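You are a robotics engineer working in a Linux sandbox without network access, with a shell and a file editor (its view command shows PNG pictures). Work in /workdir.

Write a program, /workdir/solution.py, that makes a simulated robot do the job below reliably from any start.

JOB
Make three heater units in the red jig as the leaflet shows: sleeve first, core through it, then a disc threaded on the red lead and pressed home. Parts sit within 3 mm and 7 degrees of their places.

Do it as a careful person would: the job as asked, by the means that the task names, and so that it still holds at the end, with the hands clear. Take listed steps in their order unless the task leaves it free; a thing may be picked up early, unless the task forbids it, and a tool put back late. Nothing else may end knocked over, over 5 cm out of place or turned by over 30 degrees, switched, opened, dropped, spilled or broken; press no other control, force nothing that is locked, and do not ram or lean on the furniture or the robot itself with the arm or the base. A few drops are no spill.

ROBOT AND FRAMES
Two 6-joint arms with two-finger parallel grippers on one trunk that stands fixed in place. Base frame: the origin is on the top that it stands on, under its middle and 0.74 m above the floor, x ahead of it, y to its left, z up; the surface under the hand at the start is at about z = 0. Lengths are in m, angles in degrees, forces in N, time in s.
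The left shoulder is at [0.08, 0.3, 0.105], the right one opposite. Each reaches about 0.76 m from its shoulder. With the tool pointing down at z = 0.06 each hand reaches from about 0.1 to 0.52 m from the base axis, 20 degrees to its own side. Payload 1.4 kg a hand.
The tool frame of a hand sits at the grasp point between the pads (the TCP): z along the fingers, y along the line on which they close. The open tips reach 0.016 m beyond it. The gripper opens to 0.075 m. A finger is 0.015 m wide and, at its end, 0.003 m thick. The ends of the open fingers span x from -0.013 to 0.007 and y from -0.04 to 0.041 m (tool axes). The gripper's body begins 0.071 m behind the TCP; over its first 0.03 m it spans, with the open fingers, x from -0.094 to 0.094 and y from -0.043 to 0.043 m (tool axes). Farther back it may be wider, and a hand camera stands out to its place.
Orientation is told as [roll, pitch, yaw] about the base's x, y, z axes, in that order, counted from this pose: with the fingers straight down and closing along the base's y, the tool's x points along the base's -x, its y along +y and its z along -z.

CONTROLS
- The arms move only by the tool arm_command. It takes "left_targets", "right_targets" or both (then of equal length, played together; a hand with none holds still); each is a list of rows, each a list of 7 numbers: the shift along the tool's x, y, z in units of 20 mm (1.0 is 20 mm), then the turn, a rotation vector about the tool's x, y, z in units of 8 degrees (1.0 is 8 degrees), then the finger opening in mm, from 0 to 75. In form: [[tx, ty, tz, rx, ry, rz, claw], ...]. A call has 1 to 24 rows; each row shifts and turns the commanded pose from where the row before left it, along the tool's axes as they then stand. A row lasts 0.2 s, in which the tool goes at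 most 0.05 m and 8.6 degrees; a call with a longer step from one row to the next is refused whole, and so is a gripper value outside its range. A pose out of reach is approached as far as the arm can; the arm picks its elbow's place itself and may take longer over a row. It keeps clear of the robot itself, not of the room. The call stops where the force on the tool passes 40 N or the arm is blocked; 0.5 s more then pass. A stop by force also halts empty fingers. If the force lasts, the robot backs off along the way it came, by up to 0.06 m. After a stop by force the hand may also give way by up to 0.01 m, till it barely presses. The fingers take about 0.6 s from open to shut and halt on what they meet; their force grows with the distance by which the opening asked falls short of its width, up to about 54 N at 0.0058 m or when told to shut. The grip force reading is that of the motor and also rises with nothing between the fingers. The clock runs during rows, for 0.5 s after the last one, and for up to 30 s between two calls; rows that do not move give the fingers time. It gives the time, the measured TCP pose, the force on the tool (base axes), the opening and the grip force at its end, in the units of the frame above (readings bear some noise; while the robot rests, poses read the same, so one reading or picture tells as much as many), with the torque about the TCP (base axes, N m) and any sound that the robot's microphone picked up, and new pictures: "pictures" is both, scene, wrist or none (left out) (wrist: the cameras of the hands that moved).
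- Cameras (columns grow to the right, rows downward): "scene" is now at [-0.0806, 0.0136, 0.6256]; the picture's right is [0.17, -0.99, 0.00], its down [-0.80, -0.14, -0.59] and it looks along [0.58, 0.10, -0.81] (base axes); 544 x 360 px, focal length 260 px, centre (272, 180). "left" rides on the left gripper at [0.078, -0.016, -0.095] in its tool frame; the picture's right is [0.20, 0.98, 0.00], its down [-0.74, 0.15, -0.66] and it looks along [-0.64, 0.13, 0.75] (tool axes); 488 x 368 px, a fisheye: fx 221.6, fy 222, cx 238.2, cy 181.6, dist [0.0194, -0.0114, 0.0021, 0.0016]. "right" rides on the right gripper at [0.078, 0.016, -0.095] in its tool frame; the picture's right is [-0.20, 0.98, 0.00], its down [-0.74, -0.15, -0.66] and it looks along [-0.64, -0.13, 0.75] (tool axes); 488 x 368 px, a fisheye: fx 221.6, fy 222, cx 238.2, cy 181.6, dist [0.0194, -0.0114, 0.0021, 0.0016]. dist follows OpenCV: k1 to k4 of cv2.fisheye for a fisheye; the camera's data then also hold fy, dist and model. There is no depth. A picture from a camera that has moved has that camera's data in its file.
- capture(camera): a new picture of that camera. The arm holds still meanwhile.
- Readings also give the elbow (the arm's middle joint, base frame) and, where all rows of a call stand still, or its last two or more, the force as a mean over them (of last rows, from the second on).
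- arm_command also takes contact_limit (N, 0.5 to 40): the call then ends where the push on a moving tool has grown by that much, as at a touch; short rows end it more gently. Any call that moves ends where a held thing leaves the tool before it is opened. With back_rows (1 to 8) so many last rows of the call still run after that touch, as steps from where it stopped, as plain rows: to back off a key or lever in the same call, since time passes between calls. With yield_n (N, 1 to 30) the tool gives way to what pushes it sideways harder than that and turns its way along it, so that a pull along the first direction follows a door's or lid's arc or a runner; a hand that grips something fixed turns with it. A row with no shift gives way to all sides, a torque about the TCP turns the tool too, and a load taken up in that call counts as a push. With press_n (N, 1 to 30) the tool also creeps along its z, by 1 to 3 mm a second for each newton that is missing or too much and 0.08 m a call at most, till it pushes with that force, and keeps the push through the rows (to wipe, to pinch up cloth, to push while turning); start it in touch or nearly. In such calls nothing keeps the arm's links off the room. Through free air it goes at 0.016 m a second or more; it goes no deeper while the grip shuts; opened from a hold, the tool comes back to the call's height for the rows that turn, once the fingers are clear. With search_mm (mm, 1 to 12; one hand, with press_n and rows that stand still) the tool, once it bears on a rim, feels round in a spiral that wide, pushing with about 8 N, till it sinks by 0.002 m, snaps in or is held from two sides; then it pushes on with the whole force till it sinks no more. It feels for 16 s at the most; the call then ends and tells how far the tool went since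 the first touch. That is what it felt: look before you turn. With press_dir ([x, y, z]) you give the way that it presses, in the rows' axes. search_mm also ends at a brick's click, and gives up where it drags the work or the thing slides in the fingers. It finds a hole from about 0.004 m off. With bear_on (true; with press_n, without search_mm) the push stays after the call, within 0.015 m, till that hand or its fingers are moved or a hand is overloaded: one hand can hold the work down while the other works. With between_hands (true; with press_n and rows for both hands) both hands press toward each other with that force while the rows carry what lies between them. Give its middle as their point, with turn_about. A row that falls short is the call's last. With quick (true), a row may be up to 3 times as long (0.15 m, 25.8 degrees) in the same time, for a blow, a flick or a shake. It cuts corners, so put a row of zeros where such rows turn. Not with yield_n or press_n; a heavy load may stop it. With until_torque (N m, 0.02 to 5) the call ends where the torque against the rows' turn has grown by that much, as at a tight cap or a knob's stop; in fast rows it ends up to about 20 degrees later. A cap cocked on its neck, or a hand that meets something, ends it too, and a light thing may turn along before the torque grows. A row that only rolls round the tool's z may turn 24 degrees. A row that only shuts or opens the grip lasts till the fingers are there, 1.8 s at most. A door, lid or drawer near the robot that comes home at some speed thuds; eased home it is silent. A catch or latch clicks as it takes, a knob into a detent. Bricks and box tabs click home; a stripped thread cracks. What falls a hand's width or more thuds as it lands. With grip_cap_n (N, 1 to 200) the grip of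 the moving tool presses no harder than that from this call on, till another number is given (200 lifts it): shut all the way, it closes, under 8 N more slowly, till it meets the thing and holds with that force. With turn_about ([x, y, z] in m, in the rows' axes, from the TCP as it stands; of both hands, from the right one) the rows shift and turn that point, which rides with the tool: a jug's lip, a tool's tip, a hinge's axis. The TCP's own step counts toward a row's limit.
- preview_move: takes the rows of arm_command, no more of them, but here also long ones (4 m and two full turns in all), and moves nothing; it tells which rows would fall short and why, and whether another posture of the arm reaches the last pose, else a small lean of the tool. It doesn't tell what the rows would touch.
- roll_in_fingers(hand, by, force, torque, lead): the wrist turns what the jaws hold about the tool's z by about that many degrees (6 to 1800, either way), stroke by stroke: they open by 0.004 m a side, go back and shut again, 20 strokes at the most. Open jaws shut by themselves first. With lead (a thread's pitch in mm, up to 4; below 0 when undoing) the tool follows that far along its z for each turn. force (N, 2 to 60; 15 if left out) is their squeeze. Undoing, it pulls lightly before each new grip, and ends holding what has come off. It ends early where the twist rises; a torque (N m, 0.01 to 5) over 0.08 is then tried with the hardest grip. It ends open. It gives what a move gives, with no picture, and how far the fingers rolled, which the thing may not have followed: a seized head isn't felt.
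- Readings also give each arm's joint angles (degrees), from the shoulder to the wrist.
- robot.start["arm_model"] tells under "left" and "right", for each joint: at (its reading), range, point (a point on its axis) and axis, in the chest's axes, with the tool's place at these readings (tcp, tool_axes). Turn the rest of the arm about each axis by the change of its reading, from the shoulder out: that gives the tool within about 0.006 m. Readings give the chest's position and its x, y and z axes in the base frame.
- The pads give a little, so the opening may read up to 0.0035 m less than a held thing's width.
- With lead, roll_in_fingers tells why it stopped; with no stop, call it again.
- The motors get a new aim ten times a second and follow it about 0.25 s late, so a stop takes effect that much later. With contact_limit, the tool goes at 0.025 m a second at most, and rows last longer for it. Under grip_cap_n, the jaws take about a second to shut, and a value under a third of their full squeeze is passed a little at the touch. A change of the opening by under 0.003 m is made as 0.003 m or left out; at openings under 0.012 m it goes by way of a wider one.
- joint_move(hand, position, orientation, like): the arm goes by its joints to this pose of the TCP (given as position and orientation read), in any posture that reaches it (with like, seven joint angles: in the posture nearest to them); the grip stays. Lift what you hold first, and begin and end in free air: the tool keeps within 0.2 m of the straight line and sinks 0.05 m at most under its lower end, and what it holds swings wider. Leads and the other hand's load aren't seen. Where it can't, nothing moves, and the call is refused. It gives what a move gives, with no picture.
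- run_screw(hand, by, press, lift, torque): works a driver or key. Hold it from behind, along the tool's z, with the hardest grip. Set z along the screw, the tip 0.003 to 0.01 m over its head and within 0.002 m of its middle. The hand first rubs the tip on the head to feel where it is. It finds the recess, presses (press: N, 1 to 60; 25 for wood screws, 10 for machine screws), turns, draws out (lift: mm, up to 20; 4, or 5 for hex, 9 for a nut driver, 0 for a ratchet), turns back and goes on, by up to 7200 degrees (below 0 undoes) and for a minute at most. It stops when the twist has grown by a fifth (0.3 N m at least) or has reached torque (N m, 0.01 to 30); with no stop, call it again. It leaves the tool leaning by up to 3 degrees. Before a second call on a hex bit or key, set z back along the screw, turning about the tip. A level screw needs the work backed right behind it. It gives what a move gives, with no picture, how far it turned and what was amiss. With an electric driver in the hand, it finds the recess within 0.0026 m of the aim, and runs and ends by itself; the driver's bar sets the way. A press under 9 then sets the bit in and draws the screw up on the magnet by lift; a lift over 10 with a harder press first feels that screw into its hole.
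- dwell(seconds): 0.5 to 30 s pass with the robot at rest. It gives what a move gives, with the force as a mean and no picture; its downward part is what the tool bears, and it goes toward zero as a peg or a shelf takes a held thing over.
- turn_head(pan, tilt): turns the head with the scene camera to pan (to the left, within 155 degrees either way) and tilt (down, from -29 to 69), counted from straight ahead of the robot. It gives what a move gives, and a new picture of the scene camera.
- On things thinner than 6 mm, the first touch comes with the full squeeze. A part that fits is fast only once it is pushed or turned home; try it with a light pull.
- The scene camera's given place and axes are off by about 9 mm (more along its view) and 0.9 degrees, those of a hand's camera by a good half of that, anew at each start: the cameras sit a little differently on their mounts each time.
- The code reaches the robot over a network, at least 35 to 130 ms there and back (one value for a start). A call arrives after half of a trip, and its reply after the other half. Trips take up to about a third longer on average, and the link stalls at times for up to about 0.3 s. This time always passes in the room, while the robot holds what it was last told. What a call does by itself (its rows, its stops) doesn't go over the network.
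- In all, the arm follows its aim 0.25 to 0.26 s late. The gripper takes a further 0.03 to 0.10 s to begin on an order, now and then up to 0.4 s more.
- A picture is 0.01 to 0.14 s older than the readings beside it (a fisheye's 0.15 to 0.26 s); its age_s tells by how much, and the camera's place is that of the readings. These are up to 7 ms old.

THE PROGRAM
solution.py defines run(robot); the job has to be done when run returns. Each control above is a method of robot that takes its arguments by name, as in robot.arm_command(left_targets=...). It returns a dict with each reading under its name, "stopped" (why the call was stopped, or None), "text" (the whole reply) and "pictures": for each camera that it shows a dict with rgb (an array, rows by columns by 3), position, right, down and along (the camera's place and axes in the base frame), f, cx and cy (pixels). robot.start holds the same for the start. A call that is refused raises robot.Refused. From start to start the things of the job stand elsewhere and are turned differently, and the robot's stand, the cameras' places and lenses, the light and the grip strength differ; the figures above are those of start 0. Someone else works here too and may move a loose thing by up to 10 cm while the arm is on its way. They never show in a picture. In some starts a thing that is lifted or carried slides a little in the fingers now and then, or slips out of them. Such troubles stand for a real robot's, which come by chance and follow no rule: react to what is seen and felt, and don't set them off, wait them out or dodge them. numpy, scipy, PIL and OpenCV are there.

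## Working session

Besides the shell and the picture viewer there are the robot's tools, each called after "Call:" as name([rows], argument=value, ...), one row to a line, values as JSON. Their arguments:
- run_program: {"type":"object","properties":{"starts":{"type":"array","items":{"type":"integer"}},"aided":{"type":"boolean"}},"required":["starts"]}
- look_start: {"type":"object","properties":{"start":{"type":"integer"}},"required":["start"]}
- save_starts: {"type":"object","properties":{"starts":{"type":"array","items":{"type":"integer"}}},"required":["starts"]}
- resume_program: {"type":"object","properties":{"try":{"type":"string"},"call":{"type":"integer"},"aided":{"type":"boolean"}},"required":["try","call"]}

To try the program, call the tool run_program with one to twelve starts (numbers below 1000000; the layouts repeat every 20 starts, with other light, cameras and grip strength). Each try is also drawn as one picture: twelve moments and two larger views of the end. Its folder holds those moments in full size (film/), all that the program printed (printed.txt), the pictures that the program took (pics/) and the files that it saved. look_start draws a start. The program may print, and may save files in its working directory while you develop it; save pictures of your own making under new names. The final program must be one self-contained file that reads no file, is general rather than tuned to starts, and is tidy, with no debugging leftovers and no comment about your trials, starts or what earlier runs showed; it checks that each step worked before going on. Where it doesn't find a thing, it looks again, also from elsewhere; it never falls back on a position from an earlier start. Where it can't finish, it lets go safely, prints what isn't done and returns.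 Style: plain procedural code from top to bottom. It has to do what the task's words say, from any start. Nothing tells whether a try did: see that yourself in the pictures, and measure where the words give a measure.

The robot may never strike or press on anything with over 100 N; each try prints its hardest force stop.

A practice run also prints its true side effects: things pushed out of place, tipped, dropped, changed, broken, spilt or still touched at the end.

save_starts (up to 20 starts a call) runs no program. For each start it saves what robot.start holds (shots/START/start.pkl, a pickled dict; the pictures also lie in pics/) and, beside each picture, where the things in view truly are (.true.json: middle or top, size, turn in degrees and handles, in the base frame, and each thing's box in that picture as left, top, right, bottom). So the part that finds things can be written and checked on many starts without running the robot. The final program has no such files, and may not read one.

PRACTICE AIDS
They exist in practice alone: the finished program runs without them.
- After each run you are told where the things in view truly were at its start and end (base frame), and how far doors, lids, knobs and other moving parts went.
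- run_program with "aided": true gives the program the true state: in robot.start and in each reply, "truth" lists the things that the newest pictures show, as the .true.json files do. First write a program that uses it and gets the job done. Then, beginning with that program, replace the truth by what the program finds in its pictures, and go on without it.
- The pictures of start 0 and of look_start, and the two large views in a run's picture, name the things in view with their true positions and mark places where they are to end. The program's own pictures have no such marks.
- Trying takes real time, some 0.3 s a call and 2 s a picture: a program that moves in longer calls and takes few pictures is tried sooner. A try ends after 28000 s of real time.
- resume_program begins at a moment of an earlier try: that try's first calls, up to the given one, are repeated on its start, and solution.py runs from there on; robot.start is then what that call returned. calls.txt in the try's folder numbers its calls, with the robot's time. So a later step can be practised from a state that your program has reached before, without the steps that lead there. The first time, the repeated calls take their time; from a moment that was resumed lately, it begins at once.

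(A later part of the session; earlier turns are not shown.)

```bash
cd /workdir/dev; cat src/a_head.py src/b_motion.py
```

```text
"""Makes three heater units in the red jig: sleeves, then cores, then discs pressed home.

The scene camera only tells roughly where things are. Each pick and each fit is steered by the
hand's own camera, which matches the known outlines of the jig, holders, tray and parts to the
edges in its picture. Lengths are in metres and angles in degrees, unless noted.
"""
import itertools

import cv2
import numpy as np
from scipy import ndimage
from scipy.optimize import linear_sum_assignment
from scipy.spatial.transform import Rotation

# ---------------------------------------------------------------- sizes

MM = 0.001
UP = np.array([0.0, 0.0, 1.0])
FINGERS_DOWN = np.diag([-1.0, 1.0, -1.0])
CORNERS = np.array([[1, 1, 0], [-1, 1, 0], [-1, -1, 0], [1, -1, 0]])

# Length, width, height of the side face, and height of the top above the table.
BLOCKS = {
    "jig": (0.170, 0.0554, 0.014, 0.032),
    "sleeve holder": (0.160, 0.048, 0.016, 0.016),
    "core holder": (0.160, 0.048, 0.026, 0.026),
    "tray": (0.170, 0.200, 0.0, 0.016),
}
FLOOR = 0.004
JIG_PITCH = 0.055
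HOLDER_PITCH = 0.052
SLEEVE_LENGTH, SLEEVE_RADIUS = 0.030, 0.003
PIN_LENGTH, PIN_RADIUS = 0.043, 0.00165
COLLAR_HEIGHT, COLLAR_WIDTH = 0.010, 0.0086
CORE_LENGTH, LEAD_END, LEAD_RADIUS = 0.085, 0.0818, 0.0008
DISC_HEIGHT, DISC_RADIUS = 0.0073, 0.01225

# How far a unit stands out of the jig with none, one, two and three of its parts.
STANDING = (0.0, 0.014, 0.057, 0.057)

# For each kind of part: its width between the pads, the opening for taking it, the fingertips' height
# above its lower end, the height to come from, the lift that frees it, its lower end's height above
# the jig's top when seated, how far it goes in, and how far off it still finds its way. For a part that
# has fallen: how far from its lower end its middle is, and where the fingertips take it when it lies.
KINDS = {
    "sleeve": {"width": 0.006, "opening": 0.026, "grip": 0.021, "hover": 0.045, "lift": 0.030,
               "seat": -0.016, "depth": 0.016, "play": 0.0010, "middle": 0.015, "lying grip": 0.020},
    "core": {"width": 0.009, "opening": 0.030, "grip": 0.041, "hover": 0.060, "lift": 0.050,
             "seat": -0.028, "depth": 0.042, "play": 0.0013, "middle": 0.048, "lying grip": 0.045},
    "disc": {"width": 0.025, "opening": 0.040, "grip": 0.0012, "hover": 0.045, "lift": 0.025,
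             "seat": 0.025, "depth": 0.032, "play": 0.0020, "middle": 0.0},
}

# Corners of one finger in the tool frame, with y counted from its pad.
FINGER = MM * np.array([
    [6.2, 1.0, 16.3], [6.7, 3.1, 13.0], [6.6, 7.4, -10.5], [6.3, 26.1, -55.0],
    [-5.9, -0.4, 14.7], [-42.4, 1.9, -25.0], [6.5, 0.0, -10.0],
    [6.5, 0.0, -70.0], [6.5, 28.0, -70.0], [-60.0, 0.0, -60.0], [-60.0, 28.0, -70.0]])
TIP_CORNERS = FINGER[[0, 4]] * [1, 0, 1]

# What the program knows at each moment; run() fills these.
LINK = {}
HANDS = {}
PLACES = {}
STOCK = {}
UNITS = []
TURNS = {}
TROUBLES = []


# ---------------------------------------------------------------- frames

def frame(turn=None, place=None):
    """A pose, or a stack of poses, from its rotation and its place."""
    turn = np.eye(3) if turn is None else turn
    pose = np.tile(np.eye(4), turn.shape[:-2] + (1, 1))
    pose[..., :3, :3] = turn
    pose[..., :3, 3] = 0.0 if place is None else place
    return pose


def inverse(pose):
    return frame(pose[:3, :3].T, -pose[:3, :3].T @ pose[:3, 3])


def apply(pose, points):
    return np.asarray(points) @ np.swapaxes(pose[..., :3, :3], -1, -2) + (
        pose[..., None, :3, 3] if pose.ndim > 2 else pose[:3, 3])


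def shifted(pose, by):
    return frame(pose[..., :3, :3], pose[..., :3, 3] + by)


def turn_by(vector):
    """Rotation matrix of a rotation vector in radians."""
    return Rotation.from_rotvec(vector).as_matrix()


def nudge(steps):
    """Poses of small steps, each a shift and a rotation vector."""
    return frame(turn_by(steps[..., 3:]), steps[..., :3])


def step_of(pose):
    return np.r_[pose[:3, 3], Rotation.from_matrix(pose[:3, :3]).as_rotvec()]


def about_z(angle):
    return turn_by(np.radians(angle)[..., None] * UP)


def about_y(angle):
    return turn_by(np.radians(angle)[..., None] * [0, 1, 0])


def unit(vectors):
    return vectors / (np.linalg.norm(vectors, axis=-1, keepdims=True) + 1e-12)


def apart(a, b):
    """The level distance between the places of two poses."""
    return np.linalg.norm((a - b)[..., :2, 3], axis=-1)


def bearing(vector):
    return np.degrees(np.arctan2(vector[..., 1], vector[..., 0]))


def wrapped(angle, period=360.0):
    return (angle + period / 2) % period - period / 2


def turn_onto(a, b):
    """The shortest rotation that takes direction a to direction b."""
    axis = np.cross(a, b)
    return turn_by(unit(axis) * np.arctan2(np.linalg.norm(axis), a @ b))


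def hand_axes(yaw, lean):
    """Tool axes with a level closing line, the fingers leaning forward toward the bearing yaw."""
    return about_z(yaw) @ about_y(-lean) @ FINGERS_DOWN


def spread(shift_mm, turn_deg):
    """Standard deviations of a pose, along and about its own axes."""
    return np.r_[np.broadcast_to(shift_mm, 3) * MM, np.radians(np.broadcast_to(turn_deg, 3))]


# ---------------------------------------------------------------- arm motion

TRAVEL_HEIGHT = 0.17
TOUCH = 3.5


def reading(hand):
    """The tool's pose as the motors tell it."""
    reply = LINK["reply"]
    turn = Rotation.from_euler("xyz", reply[hand + "_orientation"], degrees=True).as_matrix()
    return frame(turn @ FINGERS_DOWN, reply[hand + "_position"])


def force_on(hand):
    return np.array(LINK["reply"][hand + "_force"])


def arm_turn(hand, place):
    return about_z(bearing(place - HANDS[hand]["base"]))


def tilt_error(hand, place):
    """The rotation from the read to the true tool axes. It swings round with the arm."""
    swing = arm_turn(hand, place)
    return swing @ HANDS[hand]["tilt"] @ np.swapaxes(swing, -1, -2)


def tool_pose(hand):
    read = reading(hand)
    return frame(tilt_error(hand, read[:3, 3]) @ read[:3, :3], read[:3, 3])


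def as_command(hand, pose):
    place = pose[..., :3, 3]
    return frame(np.swapaxes(tilt_error(hand, place), -1, -2) @ pose[..., :3, :3], place)


def arm_shape(hand, poses):
    """For these tool poses: how far the tightest joint stays from its limit, the shoulder and the elbow."""
    x_axis, y_axis, z_axis, place = (poses[..., :3, k] for k in range(4))
    wrist = place - 0.0445 * x_axis - 0.166 * z_axis - HANDS[hand]["base"]
    out = unit(wrist * [1, 1, 0])
    pitch = np.arctan2((z_axis * out).sum(-1), z_axis[..., 2])
    far = (wrist * out).sum(-1) - 0.0742 * np.sin(pitch) - 0.02
    high = wrist[..., 2] - 0.0742 * np.cos(pitch) - 0.105
    upper, fore = 0.264, 0.2523
    bend = np.arccos(np.clip((far ** 2 + high ** 2 - upper ** 2 - fore ** 2) / (2 * upper * fore), -1, 1))
    lift = np.arctan2(far, high) - np.arctan2(fore * np.sin(bend), upper + fore * np.cos(bend))
    wrist_pitch = wrapped(np.degrees(pitch - lift - bend) - 13.75)
    level_x = unit(np.cross(np.cross(UP, out), z_axis))
    roll = np.degrees(np.arctan2((y_axis * level_x).sum(-1), (x_axis * level_x).sum(-1)))
    bend = np.degrees(bend)
    room = np.minimum.reduce([0.6 * (bend - 12), 158 - bend, 88 - np.abs(wrist_pitch), 118 - np.abs(roll)])
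    shoulder = HANDS[hand]["base"] + 0.02 * out + 0.105 * UP
    return room, shoulder, shoulder + upper * (np.sin(lift)[..., None] * out + np.cos(lift)[..., None] * UP)


def within_reach(hand, pose):
    """The pose, leaned outward as little as the arm needs to get there."""
    axis = -arm_turn(hand, pose[:3, 3])[:, 1]
    options = frame(turn_by(np.radians(np.arange(0, 61, 2))[:, None] * axis) @ pose[:3, :3], pose[:3, 3])
    room = arm_shape(hand, options)[0]
    return options[np.argmax(room >= min(4.0, room.max()))]


def rows_between(start, poses, opening, stride):
    rows = []
    for end in poses:
        step = step_of(inverse(start) @ end)
        count = int(max(np.linalg.norm(step[:3]) / stride, np.linalg.norm(step[3:]) / (4 * stride))) + 1
        for k in range(count):
            shift = turn_by(step[3:] * k / count).T @ step[:3] / count
            rows.append([*map(float, shift / 0.02), *map(float, np.degrees(step[3:]) / count / 8), opening / MM])
        start = end
    return rows


def command(hand, poses=(), opening=None, stride=0.03, pause=0):
    """Runs the aim through these poses. Returns False if the arm was stopped or fell short on the way."""
    state = HANDS[hand]
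    if opening is not None:
        state["opening"] = float(opening)
    rows = rows_between(state["aim"], poses, state["opening"], stride)
    rows += [[0.0] * 6 + [state["opening"] / MM]] * pause
    if len(poses):
        state["aim"] = poses[-1]
    for k in range(0, len(rows), 24):
        reply = LINK["reply"] = LINK["robot"].arm_command(**{hand + "_targets": rows[k:k + 24]}, pictures="none")
        LINK["heard"] += reply["text"].partition("heard:")[2].partition("\n")[0]
        if "left the tool" in reply["text"]:
            LINK["last seen"] = reading(hand)[:3, 3]
        if reply["stopped"] or "commanded pose is now" in reply["text"]:
            state["aim"] = reading(hand)
            return False
        if "out of reach" in reply["text"]:
            state["aim"] = shifted(reading(hand), -state["lag"])
            return False
    if np.linalg.norm(force_on(hand)) < TOUCH:
        lag = np.clip((reading(hand) - state["aim"])[:3, 3], -10 * MM, 10 * MM)
        state["lag"] = 0.3 * state["lag"] + 0.7 * lag
    return True


def move(hand, pose, stride=0.03):
    """A short straight move, aimed off by as much as the soft joints lag behind hereabouts."""
    return command(hand, [shifted(as_command(hand, pose), -HANDS[hand]["lag"])], stride=stride)


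def route(hand, start, goal):
    """Poses that lead up from start, across at travel height clear of the arm's base, and down to goal."""
    base = HANDS[hand]["base"]
    angles = [Rotation.from_matrix(arm_turn(hand, end[:3, 3]).T @ end[:3, :3] @ FINGERS_DOWN).as_euler("ZYX")
              for end in (start, goal)]
    tops = [np.r_[end[:2, 3], max(end[2, 3], TRAVEL_HEIGHT)] for end in (start, goal)]
    nearest = min(np.linalg.norm((top - base)[:2]) for top in tops)
    poses = [shifted(start, t * (tops[0] - start[:3, 3])) for t in (0.25, 0.5, 0.75)]
    for t in np.linspace(0, 1, 9):
        place = tops[0] + t * (tops[1] - tops[0])
        out = (place - base) * [1, 1, 0]
        least = min(0.22, nearest + 0.3 * t * (1 - t))
        place = place + unit(out) * max(0.0, least - np.linalg.norm(out))
        turn = Rotation.from_euler("ZYX", angles[0] + t * (angles[1] - angles[0])).as_matrix()
        poses.append(frame(arm_turn(hand, place) @ turn @ FINGERS_DOWN, place))
    poses += [shifted(goal, t * (tops[1] - goal[:3, 3])) for t in (0.75, 0.5, 0.25, 0.0)]
    return [within_reach(hand, pose) for pose in poses]


def preview(hand, poses):
    """What the robot says of running the aim through these poses."""
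    rows = rows_between(HANDS[hand]["aim"], poses, HANDS[hand]["opening"], 10.0)
    return LINK["robot"].preview_move(**{hand + "_targets": rows})["text"]


def travel(hand, goal, opening=None):
    """Brings the tool to a far pose. Returns False if it didn't get there."""
    goal = within_reach(hand, as_command(hand, goal))
    for _ in range(2):
        poses = route(hand, HANDS[hand]["aim"], goal)
        if "robot's body" in preview(hand, poses):
            break
        if command(hand, poses, opening, pause=1):
            return True
        if LINK["reply"]["stopped"]:
            break
    return False


def settle(hand, pose, within=0.5 * MM):
    """Brings the tool to the pose against the joints' friction. Returns False if it was stopped."""
    for _ in range(6):
        if not move(hand, pose, stride=0.008):
            return False
        if np.linalg.norm((pose - reading(hand))[:3, 3] * [1, 1, 0.5]) < within:
            break
    return True


def set_fingers(hand, opening):
    command(hand, opening=opening, pause=4)
    return LINK["reply"][hand + "_opening"]


def lower(hand, depth, step=1.5 * MM, limit=TOUCH):
    """Lowers the tool step by step, giving way sideways. Returns True once it bears on something."""
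    count = int(np.ceil(depth / step))
    for _ in range(count):
        sideways = force_on(hand) * [1, 1, 0]
        give = unit(sideways) * np.clip(np.linalg.norm(sideways) - 2, 0, 3) * 0.25 * MM
        if not command(hand, [shifted(HANDS[hand]["aim"], give - depth / count * UP)]):
            return True
        if force_on(hand)[2] > limit and command(hand, pause=3) and force_on(hand)[2] > limit - 0.5:
            return True
    return False


def rise(hand, height):
    """Raises the tool straight up from where it really is."""
    start = frame(HANDS[hand]["aim"][:3, :3], reading(hand)[:3, 3] - HANDS[hand]["lag"])
    poses = [within_reach(hand, shifted(start, t * height * UP)) for t in (0.0, 0.25, 0.5, 0.75, 1.0)]
    return command(hand, poses, stride=0.008)
```

```bash
cd /workdir/dev; cat src/c_vision.py src/d_things.py
```

```text
# ---------------------------------------------------------------- pictures

def to_pixels(view, points):
    """Pixels of points given in the camera's frame."""
    centre = np.array([view["cx"], view["cy"]])
    if "dist" not in view:
        return points[..., :2] / np.maximum(points[..., 2:], MM) * view["f"] + centre
    radius = np.hypot(points[..., 0], points[..., 1]) + 1e-12
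    angle = np.arctan2(radius, points[..., 2])
    bent = angle * np.polyval([*view["dist"][::-1], 1.0], angle ** 2)
    return points[..., :2] * (bent / radius)[..., None] * [view["f"], view["fy"]] + centre


def pixels_of(view, pose, points):
    """Pixels of points of a thing that stands at pose."""
    return to_pixels(view, apply(inverse(view["eye"]) @ pose, points))


def sample(image, pixels, how=cv2.INTER_LINEAR):
    pixels = np.atleast_2d(pixels).astype(np.float32)
    values = cv2.remap(image, pixels[..., 0], pixels[..., 1], how)
    return values.reshape(pixels.shape[:-1] + image.shape[2:])


def hide(view, pose, points, margin=2):
    """Takes the convex hull of these points out of the view's usable pixels."""
    points = np.asarray(points)
    between = points[:, None, None] + np.linspace(0, 1, 5)[:, None] * (points[:, None] - points[:, None, None])
    hull = cv2.convexHull(np.round(pixels_of(view, pose, between.reshape(-1, 3))).astype(np.int32))
    cv2.fillConvexPoly(view["clear"], hull, 0)
    cv2.polylines(view["clear"], [hull], True, 0, 2 * margin)


def finger_corners(side, opening):
    return (FINGER + [0, opening / 2, 0]) * [1, side, 1]


def make_view(picture):
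    view = dict(picture, image=picture["rgb"].astype(np.float32), slopes={})
    axes = Rotation.from_matrix(np.c_[picture["right"], picture["down"], picture["along"]]).as_matrix()
    view["eye"] = frame(axes, picture["position"])
    view["clear"] = np.zeros(picture["rgb"].shape[:2], np.uint8)
    view["clear"][3:-3, 3:-3] = 1
    if "dist" in view:
        rows, columns = np.indices(view["clear"].shape)
        view["clear"][(np.hypot(columns - view["cx"], rows - view["cy"]) > 236) | (rows > 300)] = 0
    return view


def take_picture(camera):
    return make_view(LINK["robot"].capture(camera=camera)["pictures"][camera])


def look(hand):
    """A picture of the hand's camera, with its true mount and with the fingers masked."""
    view = take_picture(hand)
    view["tool"] = tool_pose(hand)
    view["eye"] = view["tool"] @ HANDS[hand]["mount"]
    for side in (-1, 1):
        corners = finger_corners(side, LINK["reply"][hand + "_opening"])
        hide(view, view["tool"], corners[[0, 1, 2, 4, 6]])
        hide(view, view["tool"], corners[2:])
    return view


# ---------------------------------------------------------------- matching outlines to edges
# An outline has one row per point: its place, its direction (anticlockwise round the thing as the
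# camera sees it) and the mix of red, green and blue that falls on leaving the thing. A mix of
# zeros stands for any change of colour.

BLOOM = 0.3
REDDER = np.array([0.7, -0.7, 0.0])
BRIGHTER = np.array([0.5, 0.5, 0.5])
PALER = np.array([0.0, 0.7, 0.7])
ANY_CHANGE = np.zeros(3)


def line(a, b, count, mix):
    a, b = np.asarray(a, float), np.asarray(b, float)
    places = a + ((np.arange(count) + 0.5) / count)[:, None] * (b - a)
    return np.c_[places, np.tile(unit(b - a), (count, 1)), np.tile(mix, (count, 1))]


def arc(radius, height, first, last, count, mix):
    angles = np.radians(np.linspace(first, last, count))
    c, s, zero = np.cos(angles), np.sin(angles), np.zeros(count)
    return np.c_[radius * c, radius * s, zero + height, -s, c, zero, np.tile(mix, (count, 1))]


def flanks(eye, radius, low, high, count, mix):
    """The two sides of an upright cylinder."""
    side = radius * np.cross(UP, unit(eye * [1, 1, 0]))
    return np.vstack([line(side + low * UP, side + high * UP, count, mix),
                      line(high * UP - side, low * UP - side, count, mix)])


def outline_pixels(view, pose, outline):
    """Where an outline shows, its outward normals there, and which of its points can be seen."""
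    pixels = pixels_of(view, pose, outline[:, :3])
    along = unit(pixels_of(view, pose, outline[:, :3] + 0.1 * MM * outline[:, 3:6]) - pixels)
    return pixels, along[:, ::-1] * [-1, 1], sample(view["clear"], pixels, cv2.INTER_NEAREST) > 0


def fall(slopes, mix):
    return np.where(mix.any(-1), -(slopes * mix).sum(-1), 0.8 * np.linalg.norm(slopes, axis=-1))


def nearest_edges(view, pixels, normals, mix, reach):
    """Offset along each normal to the best edge within reach, in pixels, and that edge's strength."""
    steps = np.arange(-reach - 2, reach + 2.01, 0.5)
    across = pixels[:, None] + steps[:, None] * normals[:, None]
    along = normals[:, None, ::-1] * [1, -1]
    colours = sum(sample(view["image"], across + k * along, cv2.INTER_CUBIC) for k in (-1, 0, 1)) / 3
    strength = fall(2 * ndimage.gaussian_filter1d(colours, 1.4, axis=1, order=1), mix[:, None])[:, 3:-3]
    steps = steps[4:-4]
    before, here, after = strength[:, :-2], strength[:, 1:-1], strength[:, 2:]
    peaks = np.where((here >= before) & (here > after), here, 0.0)
    best = np.arange(len(pixels)), np.argmax(peaks * np.exp(-0.5 * (steps / reach) ** 2), axis=1)
    bend = np.minimum((before - 2 * here + after)[best], -1e-6)
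    return steps[best[1]] + np.clip(0.25 * (before - after)[best] / bend, -0.25, 0.25), peaks[best]


def rough_scores(view, poses, outline, blur, faint):
    """How well the outline lies on edges of the blurred picture, for many poses at once."""
    if blur not in view["slopes"]:
        soft = cv2.GaussianBlur(view["image"], (0, 0), blur)
        view["slopes"][blur] = [cv2.Sobel(soft, cv2.CV_32F, *d) * blur / 8 * view["clear"][..., None]
                                for d in ((1, 0), (0, 1))]
    _, normals, _ = outline_pixels(view, poses[0], outline)
    pixels = pixels_of(view, poses, outline[:, :3])
    slopes = sum(sample(image, pixels) * normals[:, k, None] for k, image in enumerate(view["slopes"][blur]))
    strength = fall(slopes, outline[:, 6:])
    return (strength / (np.abs(strength) + 2 * faint)).sum(axis=1)


def refine(views, shape, pose, guess, doubt, faint):
    """Least-squares fit of the outline to the nearest edges. Returns the pose and a report.

    Bright things look a little too large, so the outline may also swell by part of a pixel.
    """
    swell, doubt = BLOOM, np.r_[doubt, 0.2]
    for reach in (4, 3, 2, 2):
        found = []
        for view in views:
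            outline = shape(view, apply(inverse(pose), view["eye"][:3, 3]))
            pixels, normals, seen = outline_pixels(view, pose, outline)
            offsets, strength = nearest_edges(view, pixels + swell * normals, normals, outline[:, 6:], reach)
            edges = pixels + (swell + offsets)[:, None] * normals
            found.append((view, outline[:, :3], edges, normals, seen, strength))
        seen, strength = (np.concatenate([f[k] for f in found]) for k in (4, 5))
        usable = seen * np.clip(strength / faint - 0.5, 0, 1)
        for _ in range(3):
            poses = pose @ nudge(np.vstack([np.zeros(6), 1e-6 * np.eye(6)]))
            misses = np.hstack([((pixels_of(f[0], poses, f[1]) - f[2]) * f[3]).sum(-1) for f in found]) + swell
            slopes = np.vstack([(misses[1:] - misses[0]) / 1e-6, np.ones(len(seen))])
            agree = usable / (1 + (misses[0] / (0.3 * reach)) ** 2)
            weights = agree / 0.5 ** 2
            off = np.r_[step_of(inverse(guess) @ pose), swell - BLOOM]
            certainty = (slopes * weights) @ slopes.T + np.diag(doubt ** -2.0)
            step = -np.linalg.solve(certainty, (slopes * weights) @ misses[0] + off / doubt ** 2)
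            pose, swell = pose @ nudge(step[:6]), swell + step[6]
    return pose, {"share": agree.sum() / max(seen.sum(), 1), "seen": seen.mean(), "swell": swell,
                  "score": agree.sum() - 0.5 * (seen - agree).sum() - 0.5 * ((off / doubt) ** 2).sum()}


def fit(views, shape, guess, doubt, faint=4.0, blurs=()):
    """Finds the pose of a shape near guess. With blurs, it first tries many poses within the doubt."""
    starts = [guess]
    if blurs:
        random = np.random.default_rng(0)
        outlines = [shape(view, apply(inverse(guess), view["eye"][:3, 3])) for view in views]
        best, width = np.zeros((1, 6)), 1.1 * doubt
        for blur in blurs:
            steps = np.vstack([best, best[random.integers(len(best), size=1500)]
                               + width * random.standard_normal((1500, 6))])
            poses = guess @ nudge(steps)
            scores = sum(rough_scores(v, poses, o, blur, faint) for v, o in zip(views, outlines))
            best = steps[np.argsort(0.2 * ((steps / doubt) ** 2).sum(axis=1) - scores)[:20]]
            width = 0.45 * width
        starts += list(guess @ nudge(best[[0, 1, 3, 7]]))
    return max((refine(views, shape, start, guess, doubt, faint) for start in starts), key=lambda f: f[1]["score"])


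# ---------------------------------------------------------------- the cameras' mounts

def fingers_outline(view, eye):
    parts = []
    for side in (-1, 1):
        tip, taper, kink, knuckle, heel, root = finger_corners(side, view["opening"])[:6]
        edges = [(taper, kink, 8), (kink, knuckle, 14)]
        if side * (heel[1] - eye[1]) > 4 * MM:
            edges.append((root, heel, 14))
        for a, b, count in edges:
            a, b = a + 0.12 * (b - a), b + 0.12 * (a - b)
            parts.append(line(*((b, a) if side < 0 else (a, b))[::-1], count, -BRIGHTER))
        ahead = unit(tip - (kink + 0.7 * heel + 0.3 * root) / 2)
        across = unit(np.cross(ahead, tip - eye))
        parts.append(line(tip - 1e-5 * across, tip + 1e-5 * across, 3, -BRIGHTER))
    return np.vstack(parts)


def find_mount(hand):
    """Finds where the hand's camera really sits, from the outline of its fingers against the wall."""
    side = np.sign(HANDS[hand]["base"][1])
    for yaw, lean in ((10, 58), (35, 66), (-10, 70)):
        travel(hand, frame(hand_axes(side * yaw, lean), HANDS[hand]["base"] + [0.23, side * 0.15, 0.19]))
        views = []
        for opening in (0.075, 0.026):
            opening = set_fingers(hand, opening)
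            views.append(dict(take_picture(hand), eye=HANDS[hand]["mount"], opening=opening))
        fingers, report = fit(views, fingers_outline, np.eye(4), spread(5, 0.3), blurs=(6, 4, 2, 1.5))
        if report["share"] > 0.75:
            HANDS[hand]["mount"] = inverse(fingers) @ HANDS[hand]["mount"]
            return True
    return False


# ---------------------------------------------------------------- jig, holders and tray

def colour_maps(view):
    """How much each pixel looks like the jig, a holder, the tray, the table or a white part (0 to 1)."""
    if "maps" not in view:
        r, g, b = cv2.GaussianBlur(view["image"], (0, 0), 0.8).transpose(2, 0, 1)
        total = r + g + b + 30
        red = np.clip(10 * (r - np.maximum(g, b)) / total - 0.3, 0, 1)
        blue = np.clip(12 * (b - g) / total - 0.7, 0, 1)
        greenish = (g - r) / total
        mat = (greenish > 0.04) & (blue == 0) & (view["clear"] > 0)
        usual, level = (np.median(greenish[mat]), np.median(g[mat])) if mat.any() else (0.1, 80.0)
        table = np.clip(2.5 * greenish / usual - 0.6, 0, 1) * (1 - blue)
        plain = (1 - table) * (1 - red) * (1 - blue)
        bright = np.clip(2 * np.minimum(r, g) / level - 2.4, 0, 1)
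        view["maps"] = {"jig": red, "tray": blue, "table": table, "white": bright * (1 - red),
                        "sleeve holder": plain * (1 - bright), "core holder": plain * (1 - bright)}
    return view["maps"]


def plan_view(view, values, height, centre, span, cell):
    """A map of the picture's values on a level plane: the map and its cells' places."""
    steps = np.arange(-span, span + cell / 2, cell)
    places = np.stack(np.meshgrid(centre[0] + steps, centre[1] + steps, [height], indexing="ij"), -1)[:, :, 0]
    pixels = pixels_of(view, np.eye(4), places.reshape(-1, 3)).reshape(len(steps), -1, 2)
    return sample((values * view["clear"]).astype(np.float32), pixels), places


def spot_block(view, name, centre, span, avoid=()):
    """The level rectangle near centre that looks most like the block: its pose and a score up to 1."""
    length, width, _, top = BLOCKS[name]
    maps, cell, rim = colour_maps(view), 0.004, 0.018
    span += 0.14
    own, places = plan_view(view, maps[name], top - 2 * MM, centre, span, cell)
    table, _ = plan_view(view, maps["table"], top - 2 * MM, centre, span, cell)
    white, _ = plan_view(view, maps["white"], top - 2 * MM, centre, span, cell)
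    allowed = np.abs(places[..., :2] - centre[:2]).max(-1) < span - 0.14
    for other in avoid:
        allowed &= np.linalg.norm(places[..., :2] - other[:2], axis=-1) > 0.055
    size = int((np.hypot(length, width) / 2 + rim) / cell) + 1
    grid = np.moveaxis(np.mgrid[-size:size + 1, -size:size + 1, 0:1][..., 0], 0, -1) * cell
    best = None, -np.inf
    for yaw in range(-180, 0, 3):
        beyond = (np.abs(grid @ about_z(yaw))[..., :2] - [length / 2, width / 2]).max(-1)
        inner = np.clip(0.5 - beyond / cell, 0, 1).astype(np.float32)
        ring = (1 - inner) * (beyond < rim)
        scores = (cv2.filter2D(own - table - 0.3 * white, -1, inner / inner.sum())
                  + cv2.filter2D(table - own, -1, ring / ring.sum())) / 2
        at = np.unravel_index(np.argmax(np.where(allowed, scores, -np.inf)), scores.shape)
        if scores[at] > best[1]:
            best = frame(about_z(yaw), np.r_[places[at][:2], top]), scores[at]
    return best


def block_shape(name):
    length, width, side, _ = BLOCKS[name]
    fold, bevel = (REDDER, 0.5 * MM) if name == "jig" else (BRIGHTER, 0.0)
    corners = CORNERS * [length / 2, width / 2, 0] - bevel * UP

    def shape(view, eye):
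        parts = []
        for a, b in zip(corners, np.roll(corners, -1, axis=0)):
            along = unit(b - a)
            a, b = a + 3 * MM * along, b - 3 * MM * along
            count = int(np.linalg.norm(b - a) / (3.5 * MM))
            facing = unit(eye - (a + b) / 2) @ np.cross(along, UP)
            grazing = 0.06 < facing < 0.15
            parts.append(line(a, b, count // 3 if grazing else count, fold if facing > 0.06 else REDDER))
            if facing > 0.25:
                parts.append(line(a - side * UP, b - side * UP, count // 2, REDDER))
        return np.vstack(parts)
    return shape


def sight_block(hand, view, name, close=False):
    """Updates the place of the block and of the parts on it, and the hand's tilt, as the block stands level."""
    shape, guess, faint = block_shape(name), PLACES[name], 3.0 if name == "jig" else 1.5
    if close:
        pose, report = fit([view], shape, guess, spread(2.0, (0.5, 0.5, 1.0)), faint, (2, 1.5))
    else:
        starts = [guess, spot_block(view, name, guess[:3, 3], 0.03)[0]]
        pose, report = max((fit([view], shape, start, spread((8, 8, 7), (2, 2, 3)), faint, (6, 4, 2, 1.5))
                            for start in starts), key=lambda found: found[1]["score"])
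    if report["share"] < 0.35 or report["seen"] < 0.3:
        return False
    if pose[:3, 0] @ guess[:3, 0] < 0:
        pose = pose @ frame(about_z(180))
    level, tcp = turn_onto(pose[:3, 2], UP), view["tool"][:3, 3]
    swing = arm_turn(hand, tcp)
    HANDS[hand]["tilt"] = swing.T @ level @ swing @ HANDS[hand]["tilt"]
    level = frame(level, tcp - level @ tcp)
    for part in itertools.chain(*STOCK.values()):
        if outside(name, part[:3, 3]) < 0:
            part[:] = level @ pose @ inverse(guess) @ part
    view["tool"], view["eye"], PLACES[name] = level @ view["tool"], level @ view["eye"], level @ pose
    view["over"] = name
    return True
```

```bash
cd /workdir/dev; cat src/e_parts.py src/f_plan.py
```

```text
# ---------------------------------------------------------------- the parts' outlines
# A part's frame lies at its lower end, with z along its axis.

def tube(eye, radius, low, high, count, mix, ends):
    """Silhouette of an upright cylinder seen from above, with its lower and upper ends or without."""
    facing = bearing(eye)
    parts = [flanks(eye, radius, low + 0.5 * MM, high - 0.5 * MM, count, mix)]
    count = int(5 + 1500 * radius)
    if "lower" in ends:
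        parts.append(arc(radius, low, facing - 65, facing + 65, count, mix))
    if "upper" in ends:
        parts.append(arc(radius, high, facing + 105, facing + 255, count, mix))
    return np.vstack(parts)


def sleeve_shape(sunk):
    def shape(view, eye):
        facing = bearing(eye)
        if view.get("over") == "jig":
            return np.vstack([tube(eye, SLEEVE_RADIUS, sunk, SLEEVE_LENGTH, 10, -REDDER, []),
                              arc(2.5 * MM, SLEEVE_LENGTH - 0.3 * MM, facing + 135, facing + 225, 9, -REDDER)])
        return np.vstack([tube(eye, SLEEVE_RADIUS, sunk, SLEEVE_LENGTH, 8, PALER, ["upper"]),
                          arc(SLEEVE_RADIUS, SLEEVE_LENGTH, facing - 60, facing + 60, 7, PALER)])
    return shape


def collar_outline(eye):
    corners = CORNERS * COLLAR_WIDTH / 2
    low, high = PIN_LENGTH * UP, (PIN_LENGTH + COLLAR_HEIGHT) * UP
    ahead = np.roll(corners, -1, axis=0)
    facing = (unit(eye - low - corners) * unit(corners + ahead)).sum(axis=1)
    parts = []
    for k, (a, b) in enumerate(zip(corners, ahead)):
        inset = 0.1 * (b - a)
        if not 0 < facing[k] < 0.25:
            parts.append(line(a + inset + high, b - inset + high, 6, PALER))
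        if facing[k] > 0:
            parts.append(line(a + inset + low, b - inset + low, 6, ANY_CHANGE))
        if (facing[k] > 0) != (facing[k - 3] > 0):
            parts.append(line(*((b + low, b + high) if facing[k] > 0 else (b + high, b + low)), 5, ANY_CHANGE))
    return np.vstack(parts)


def core_shape(sunk):
    def shape(view, eye):
        parts = [collar_outline(eye),
                 tube(eye, LEAD_RADIUS, PIN_LENGTH + COLLAR_HEIGHT + 6 * MM, LEAD_END, 12, REDDER, []),
                 arc(0.3 * MM, LEAD_END, bearing(eye) + 150, bearing(eye) + 210, 4, REDDER)]
        if sunk < PIN_LENGTH - 10 * MM:
            parts.append(tube(eye, PIN_RADIUS, max(sunk, 4 * MM), PIN_LENGTH - 5 * MM, 10, ANY_CHANGE, []))
        return np.vstack(parts)
    return shape


def disc_shape(sunk):
    def shape(view, eye):
        facing = bearing(eye)
        return np.vstack([tube(eye, DISC_RADIUS, sunk, DISC_HEIGHT, 3, ANY_CHANGE, ["lower", "upper"]),
                          arc(DISC_RADIUS, DISC_HEIGHT, facing - 65, facing + 65, 16, BRIGHTER)])
    return shape


def end_shape(kind):
    """The lower end of a sleeve or core against the red jig. Blur makes it look a little short."""
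    sizes = {"sleeve": (3.0, 1.5, 14.0, 2.5, 0.3), "core": (1.65, 4.0, 22.0, 0.5, 1.4)}
    radius, low, high, blunt, short = MM * np.array(sizes[kind])

    def shape(view, eye):
        return np.vstack([flanks(eye, radius, low, high, 8, -REDDER),
                          arc(blunt, short, bearing(eye) - 45, bearing(eye) + 45, 8, -REDDER)])
    return shape


def see_lean(view, kind, part, likely):
    """The angle by which a held part leans about its lower end, from the edges that show between the fingers."""
    eye = apply(inverse(part), view["eye"][:3, 3])
    if kind == "sleeve":
        outline = arc(SLEEVE_RADIUS, SLEEVE_LENGTH, bearing(eye) + 140, bearing(eye) + 220, 8, -PALER)
    else:
        near, across = np.array([np.sign(eye[0]) * COLLAR_WIDTH / 2, 0, 0]), np.array([0, 3 * MM, 0])
        edges = PIN_LENGTH * UP + near, (PIN_LENGTH + COLLAR_HEIGHT) * UP - near
        outline = np.vstack([line(edge - across, edge + across, 7, ANY_CHANGE) for edge in edges])
    angles = np.r_[0.0, np.arange(-30, 30.1, 0.5)]
    unmasked = dict(view, clear=np.ones_like(view["clear"]), slopes={})
    scores = rough_scores(unmasked, part @ frame(about_y(angles)), outline, 0.8, 4.0)
    return angles[np.argmax(scores - 0.02 * (angles - likely) ** 2)]


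def see_part(view, kind, guess, doubt, sunk=0.0, pivot=0.0):
    """Fits a part that stands this deep in its hole and may tip about a point this high on it."""
    shape = {"sleeve": sleeve_shape, "core": core_shape, "disc": disc_shape}[kind](sunk)
    raised = lambda view, eye: shape(view, eye + pivot * UP) - np.r_[pivot * UP, np.zeros(6)]
    blurs = (4, 2, 1.5, 1) if doubt[:3].max() > 2 * MM else (2, 1.5, 1)
    pose, report = fit([view], raised, guess @ frame(None, pivot * UP), doubt, blurs=blurs)
    return pose @ frame(None, -pivot * UP), report


def spot_discs(view, centre, span, height):
    """Discs that lie near centre, with their lower faces at about this height."""
    white, places = plan_view(view, colour_maps(view)["white"], height + DISC_HEIGHT, centre, span, 2 * MM)
    radius = np.hypot(*np.mgrid[-12:13, -12:13]) * 2 * MM
    inner, ring = radius < DISC_RADIUS - 2 * MM, (radius > DISC_RADIUS + 5 * MM) & (radius < 0.024)
    scores = cv2.filter2D(white, -1, inner / inner.sum() - ring / ring.sum())
    discs = []
    for place in places[(scores == ndimage.maximum_filter(scores, 13)) & (scores > 0.4)]:
        if any(np.linalg.norm((place - disc[:3, 3])[:2]) < 0.018 for disc in discs):
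            continue
        pose, report = see_part(view, "disc", frame(None, place - DISC_HEIGHT * UP), spread((4, 4, 2.5), 1))
        if report["share"] > 0.65 and report["seen"] > 0.6:
            discs.append(pose)
    return discs


# ---------------------------------------------------------------- parts that have fallen

# Spots along a loose part that differ from their surroundings: the spot's distance in mm from the part's
# middle, how far lengthwise and to both sides the surroundings lie, and whether it is paler (0) or redder (1).
MARKS = {
    "sleeve": [(at, 0, 5.5, 0) for at in range(-13, 14, 5)] + [(-13, -6, 1.5, 0), (13, 6, 1.5, 0)] * 2,
    "core": ([(at, 0, 4.5, 0) for at in range(-43, -10, 8)] + [(at, 0, 3, 1) for at in range(12, 31, 6)]
             + [(-2.5, 0, 7.5, 0), (2.5, 0, 7.5, 0), (-2.5, -5, 3.5, 0), (2.5, 5, 3.5, 0)]),
}


def outside(name, points):
    """How far these points lie beyond the block's edge, seen from above."""
    return (np.abs(apply(inverse(PLACES[name]), points))[..., :2] - np.array(BLOCKS[name][:2]) / 2).max(-1)


def floor_on(name):
    return FLOOR if name == "tray" else BLOCKS[name][3]


def ground(points):
    """The height of what a loose part at these points would rest on."""
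    return np.max([(outside(name, points) < 0) * floor_on(name) for name in BLOCKS], axis=0)


def is_lying(pose):
    return abs(pose[2, 2]) < 0.5


def loose_pose(kind, feet, yaw=None):
    """Poses of a part that rests with its middle over these points: lying toward the bearing yaw, or standing."""
    if yaw is None:
        return frame(about_z(0 * feet[..., 0]), feet)
    turn = about_z(yaw + 0 * feet[..., 0]) @ about_y(90.0)
    return frame(turn, feet + KINDS[kind]["width"] / 2 * UP - KINDS[kind]["middle"] * turn[..., 2])


def middle_of(kind, pose):
    return pose[..., :3, 3] + KINDS[kind]["middle"] * pose[..., :3, 2]


def foot_of(kind, pose):
    """The point under the middle of a loose part, on what it rests on."""
    return middle_of(kind, pose) - KINDS[kind]["width"] / 2 * UP if is_lying(pose) else pose[:3, 3]


def loose_scores(view, kind, poses):
    """How much the picture looks like a loose sleeve or core at each of these poses (up to 1)."""
    if "tints" not in view:
        soft = cv2.GaussianBlur(view["image"], (0, 0), 0.7)
        pale = soft.min(-1) * (1 - colour_maps(view)["tray"])
        view["tints"] = np.dstack([pale, soft[..., 0] - soft[..., 1], view["clear"]]).astype(np.float32)
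    at, lengthwise, sideways, redder = np.array(MARKS[kind]).T[..., None]
    poses = (inverse(view["eye"]) @ poses)[:, None]
    middles, axes = middle_of(kind, poses), poses[..., :3, 2]
    side = unit(np.cross(axes, middles))
    spots, beyond = middles + MM * at * axes, MM * lengthwise * unit(np.cross(middles, side))
    own, left, right = (sample(view["tints"], to_pixels(view, points)) for points in (
        spots, spots + beyond + MM * sideways * side, spots + beyond - MM * sideways * side))
    contrast = (own - np.maximum(left, right)) * own[..., 2:]
    contrast = np.where(redder[:, 0], contrast[..., 1], contrast[..., 0]) - 0.2 * np.abs(left - right)[..., 1]
    return (contrast / (np.abs(contrast) + 10)).mean(axis=1)


def points_round(centre, span):
    cell = np.clip(span / 30, 0.5 * MM, 1.5 * MM)
    return centre + np.mgrid[-span:span:cell, -span:span:cell, 0:1].reshape(3, -1).T


def spot_loose(view, kind, feet, yaws):
    """The sleeves or cores that rest on any of these points at any of these yaws, best first, each with a score."""
    pale = view["rgb"].min(-1)
    odd = (pale.astype(np.float32) - cv2.medianBlur(pale, 41)) * view["clear"]
    pixels = pixels_of(view, np.eye(4), middle_of(kind, loose_pose(kind, feet, yaws[0])))
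    feet = feet[ndimage.map_coordinates(odd, pixels.T[::-1], order=1) > 6][:30000]
    scores = np.array([loose_scores(view, kind, loose_pose(kind, feet, yaw)) for yaw in yaws if len(feet)])
    found = []
    while scores.size and scores.max() > 0.4:
        turn, at = np.unravel_index(scores.argmax(), scores.shape)
        found.append((loose_pose(kind, feet[at], yaws[turn]), scores.max()))
        scores[:, np.linalg.norm((feet - feet[at])[:, :2], axis=1) < 0.02] = 0
    return found


def refind(view, kind, part, doubt):
    """A loose part's pose in a new picture, or None. doubt tells in mm how far off the old pose may be."""
    foot, span = foot_of(kind, part), 2 * doubt[0] * MM
    if kind != "disc":
        yaws = bearing(part[:3, 2]) + np.arange(-15, 15.1, 1.5) if is_lying(part) else [None]
        return next((pose for pose, _ in spot_loose(view, kind, points_round(foot, span + 3 * MM), yaws)), None)
    if span > 0.01:
        discs = [disc for disc in spot_discs(view, foot, 2 * span, foot[2]) if apart(disc, part) < span]
        return min(discs, key=lambda disc: apart(disc, part), default=None)
    pose, report = see_part(view, kind, frame(None, foot), spread(doubt, 0.6))
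    return pose if report["share"] > 0.5 else None

# ---------------------------------------------------------------- choosing a grip

# The hand in the tool frame: as points of fingers, body and camera, and as balls (place and radius).
HAND_POINTS = MM * np.vstack([
    [[x, side * y, z] for side in (-1, 1) for x, y, z in (
        (6, 19, 10), (6, 24, -10), (-28, 19, -10), (6, 33, -32), (-45, 22, -30), (6, 43, -55), (-55, 36, -55))],
    list(itertools.product((-50, -25, 0, 25, 50), (-50, -25, 0, 25, 50), (-71,))),
    list(itertools.product((64, 94), (-30, 0, 30), (-78, -112))),
    list(itertools.product((-98,), (-30, 0, 30), (-55,)))])
HAND_BALLS = MM * np.array([[-30, 0, -172, 64], [-28, 0, -35, 60], [12, 0, -126, 25]])

# A lying part is taken with the fingers leaning back; a quarter turn then brings it upright at this lean.
# The hand has room for that only if the part lies on top of a block.
SLANT = 48.0


def grip_pose(kind, place, yaw, lean):
    """The tool's pose that holds an upright part whose lower end is at place."""
    corners = TIP_CORNERS @ hand_axes(0.0, lean).T
    pinch = np.array([corners[0, 0] + 5 * MM * (1 - lean / 45), 0.0, corners[:, 2].min() - KINDS[kind]["grip"]])
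    return frame(hand_axes(yaw, lean), place - about_z(yaw) @ pinch)


def lying_grip_pose(kind, part, yaw, lean):
    """The tool's pose that holds a lying part, with the fingertips just clear of what it lies on."""
    corners = TIP_CORNERS @ hand_axes(0.0, lean).T
    fingertip = np.array([corners[:, 0].mean(), 0.0, corners[:, 2].min() + KINDS[kind]["width"] / 2 - 0.8 * MM])
    pinch = part[..., :3, 3] + KINDS[kind]["lying grip"] * part[..., :3, 2]
    return frame(hand_axes(yaw, lean), pinch - about_z(yaw) @ fingertip)


def socket(name, index, height=0.0):
    """The pose of a hole of the jig or of a holder, this high above the block's top."""
    pitch = JIG_PITCH if name == "jig" else HOLDER_PITCH
    return PLACES[name] @ frame(None, [(index - 1) * pitch, 0.0, height])


def gap_to_robot(hand, poses):
    """How far the hand stays from its own arm and base, from the other arm and from the scene camera's pole."""
    balls = np.vstack([HAND_BALLS, np.r_[HANDS[hand]["mount"][:3, 3] - 0.035 * UP, 0.023]])
    centres, base = apply(poses, balls[:, :3]), HANDS[hand]["base"]
    _, shoulder, elbow = arm_shape(hand, poses)
    other = base * [1, -1, 1]
    gaps = []
    for foot, head, radius in ((shoulder * [1, 1, 0], shoulder - 0.03 * UP, 0.053), (shoulder, elbow, 0.045),
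                               (base + [0, -0.07, 0.026], base + [0, 0.07, 0.026], 0.047),
                               (other, other + 0.4 * UP, 0.06), (0 * UP, 0.6 * UP, 0.042)):
        offsets, length = centres - foot[..., None, :], (head - foot)[..., None, :]
        share = np.clip((offsets * length).sum(-1) / (length ** 2).sum(-1), 0, 1)
        gaps.append((np.linalg.norm(offsets - share[..., None] * length, axis=-1) - balls[:, 3]).min(-1) - radius)
    return np.min(gaps, axis=0)


def standing_tops():
    """The tops of the parts that stand in the holders and in the jig."""
    tops = [apply(pose, length * UP) for kind, length in (("sleeve", SLEEVE_LENGTH), ("core", CORE_LENGTH))
            for pose in STOCK[kind] if not is_lying(pose)]
    tops += [socket("jig", k, STANDING[count])[:3, 3] for k, count in enumerate(UNITS) if count]
    return np.reshape(tops, (-1, 3))


def gap_to_parts(poses, place):
    """How far the hand stays from the tops of the standing parts, other than the one at place."""
    tops = standing_tops()
    offsets = apply(poses, HAND_POINTS)[:, :, None] - tops[np.linalg.norm((tops - place)[:, :2], axis=1) > 8 * MM]
    gaps = np.hypot(np.linalg.norm(offsets[..., :2], axis=-1), 1.5 * np.maximum(offsets[..., 2], 0))
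    return gaps.min(axis=(1, 2), initial=1.0)


def crowding(kind, poses, place):
    """The cost of coming close to the table, the blocks or the discs other than at place, with the open hand."""
    y = KINDS[kind]["opening"] / 2 / MM + 3
    tips = MM * np.array([[x, side * y, z] for side in (-1, 1) for x, z in ((6, 16), (-8, 13), (-17, 3))])
    points = apply(poses, np.vstack([tips, HAND_POINTS]))
    things = [(np.abs(outside(name, points)) - 6 * MM if name == "tray" else outside(name, points), size[3])
              for name, size in BLOCKS.items()]
    things += [(np.linalg.norm((points - disc[:3, 3])[..., :2], axis=-1) - DISC_RADIUS, disc[2, 3] + DISC_HEIGHT)
               for disc in STOCK["disc"] if np.linalg.norm((disc[:3, 3] - place)[:2]) > 0.02]
    gap = np.min([np.maximum(beside, 3 * (points[..., 2] - top) + 0.012) for beside, top in things], axis=(0, 2))
    under_table = points[..., 2].min(axis=1) < -4 * MM
    return np.maximum(0, 0.012 - gap) / (1.5 * MM) + np.maximum(0, -gap) / (0.2 * MM) + 100.0 * under_table


def stand_costs(hand, poses, place, lift):
    """How awkward each of these poses is for holding a part at place and for raising it from there."""
    aims = as_command(hand, poses)
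    every = np.array([poses, aims, shifted(aims, lift * UP)])
    room = arm_shape(hand, every[1:])[0].min(axis=0)
    robot_gap, part_gap = gap_to_robot(hand, every).min(axis=0), gap_to_parts(poses, place)
    twist = wrapped(bearing(poses[:, :3, 1]) - 90 - bearing(poses[:, :3, 3] - HANDS[hand]["base"]))
    costs = (np.maximum(0, 14 - room) ** 2 / 20 + (twist / 60) ** 2
             + (np.maximum(0, 0.018 - robot_gap) / (6 * MM)) ** 2 + np.maximum(0, 0.032 - part_gap) / (1.5 * MM)
             + 100.0 * ((room < 2) | (robot_gap < -0.012) | (part_gap < 0.016)))
    for other, pose in TROUBLES:
        turned = np.degrees(Rotation.from_matrix(poses[:, :3, :3] @ pose[:3, :3].T).magnitude())
        costs += (other == hand) * (apart(poses, pose) < 0.025) * np.maximum(0, 8 - turned / 4)
    return costs


def holder_of(kind, part):
    """The name of the holder in which this part stands, or None if it is loose."""
    name = kind + " holder"
    held = name in PLACES and outside(name, part[:3, 3]) < 0 and part[2, 3] < PLACES[name][2, 3] - 8 * MM
    return name if held and not is_lying(part) else None


def holder_hole(kind, part):
    return min(range(3), key=lambda k: apart(socket(kind + " holder", k), part))


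def best_stand(hand, kind, pose, lean, block, lift):
    """The best yaw for holding a part that stands at pose, in a hole of this block or loose, and its cost."""
    turns = np.arange(-180.0, 180.0, 10.0)
    yaws = bearing(pose[:3, 0]) + turns
    poses = grip_pose(kind, pose[:3, 3], yaws, lean)
    costs = stand_costs(hand, poses, pose[:3, 3], lift)
    if block:
        costs += 2.0 * np.cos(np.radians(yaws - bearing(PLACES[block][:3, 0]))) ** 2
    else:
        costs += crowding(kind, poses, pose[:3, 3])
    if kind == "core":
        costs += np.minimum((wrapped(turns, 90) / 15) ** 2, 3 if block == "jig" else np.inf)
    return yaws[np.argmin(costs)], costs.min()


def seat_stands(hand, kind, holes, lean):
    facts = KINDS[kind]
    return [best_stand(hand, kind, socket("jig", hole, facts["seat"]), lean, "jig", facts["depth"] + 0.02)
            for hole in holes]


def plan_grip(kind, holes):
    """Shares the upright parts in stock out among the holes. Returns the grip for the most awkward pair, or None."""
    sources, best = [source for source in STOCK[kind] if not is_lying(source)], {}
    for hand, lean in itertools.product(HANDS, range(-30, 46, 5)):
        picks = [best_stand(hand, kind, source, lean, holder_of(kind, source), KINDS[kind]["lift"])
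                 for source in sources]
        sets = seat_stands(hand, kind, holes, lean)
        for i, j in itertools.product(range(len(picks)), range(len(sets))):
            cost = picks[i][1] + sets[j][1] + ((lean - 18) / 12) ** 2 + 0.5 * (not HANDS[hand]["busy"])
            if (i, j) not in best or cost < best[i, j]["cost"]:
                best[i, j] = {"cost": cost, "hand": hand, "source": sources[i], "pick": (picks[i][0], lean),
                              "hole": holes[j], "set": (sets[j][0], lean)}
    costs = np.reshape([grip["cost"] for grip in best.values()], (-1, len(holes)))
    grips = [best[pair] for pair in zip(*linear_sum_assignment(costs)) if best[pair]["cost"] < 100]
    return max(grips, key=lambda grip: grip["cost"], default=None)


def low_costs(hand, kind, poses):
    """How awkward these poses down at the table are. The wrist has to stay where the blocks show there is room."""
    corners = np.vstack([apply(PLACES[name], CORNERS * size[:3] / 2) for name, size in BLOCKS.items()])
    wrists = apply(poses, HAND_BALLS[:, :3])[:, 0]
    beyond = (wrists[:, :2] > corners[:, :2].max(axis=0)).any(axis=1) | (wrists[:, 1] < corners[:, 1].min() - 0.1)
    at_other_arm = np.linalg.norm((wrists - HANDS[hand]["base"] * [1, -1, 1])[:, :2], axis=1) < 0.23
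    return stand_costs(hand, poses, 0 * UP, 0.04) + crowding(kind, poses, 0 * UP) + 100.0 * (beyond | at_other_arm)


def plan_raising(kind, holes, parts, extra=0.0):
    """The best grip for swinging a part upright that lies in one of these ways, each with an extra cost."""
    grips, yaws = [], bearing(parts[:, :3, 2])
    for hand in HANDS:
        costs = low_costs(hand, kind, lying_grip_pose(kind, parts, yaws, SLANT - 90)) + extra
        k = np.argmin(costs)
        grips += [{"cost": costs[k] + cost, "hand": hand, "source": parts[k], "pick": (yaws[k], SLANT - 90),
                   "hole": hole, "set": (yaw, SLANT), "way": k}
                  for hole, (yaw, cost) in zip(holes, seat_stands(hand, kind, holes, SLANT))]
    return min(grips, key=lambda grip: grip["cost"])


def plan_lying(kind, holes, part):
    """The grip that swings a lying part upright, or else one that only shifts it to a better place, or None."""
    turns = np.array([0.0, 180.0] if kind == "sleeve" else [0.0])
    ways = loose_pose(kind, np.tile(foot_of(kind, part), (len(turns), 1)), bearing(part[:3, 2]) + turns)
    raising, grips = plan_raising(kind, holes, ways), []
    turns = np.arange(-180.0, 180.0, 10.0)
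    yaws = bearing(part[:3, 2]) + turns
    for hand, lean in itertools.product(HANDS, range(-10, 36, 5)):
        costs = low_costs(hand, kind, lying_grip_pose(kind, part, yaws, lean)) + (wrapped(turns, 180) / 15) ** 2
        grips.append({"cost": costs.min() + (lean / 12) ** 2 + 20, "hand": hand, "source": part,
                      "pick": (yaws[np.argmin(costs)], lean)})
    return min((grip for grip in [raising] + grips if grip["cost"] < 100), key=lambda g: g["cost"], default=None)
```

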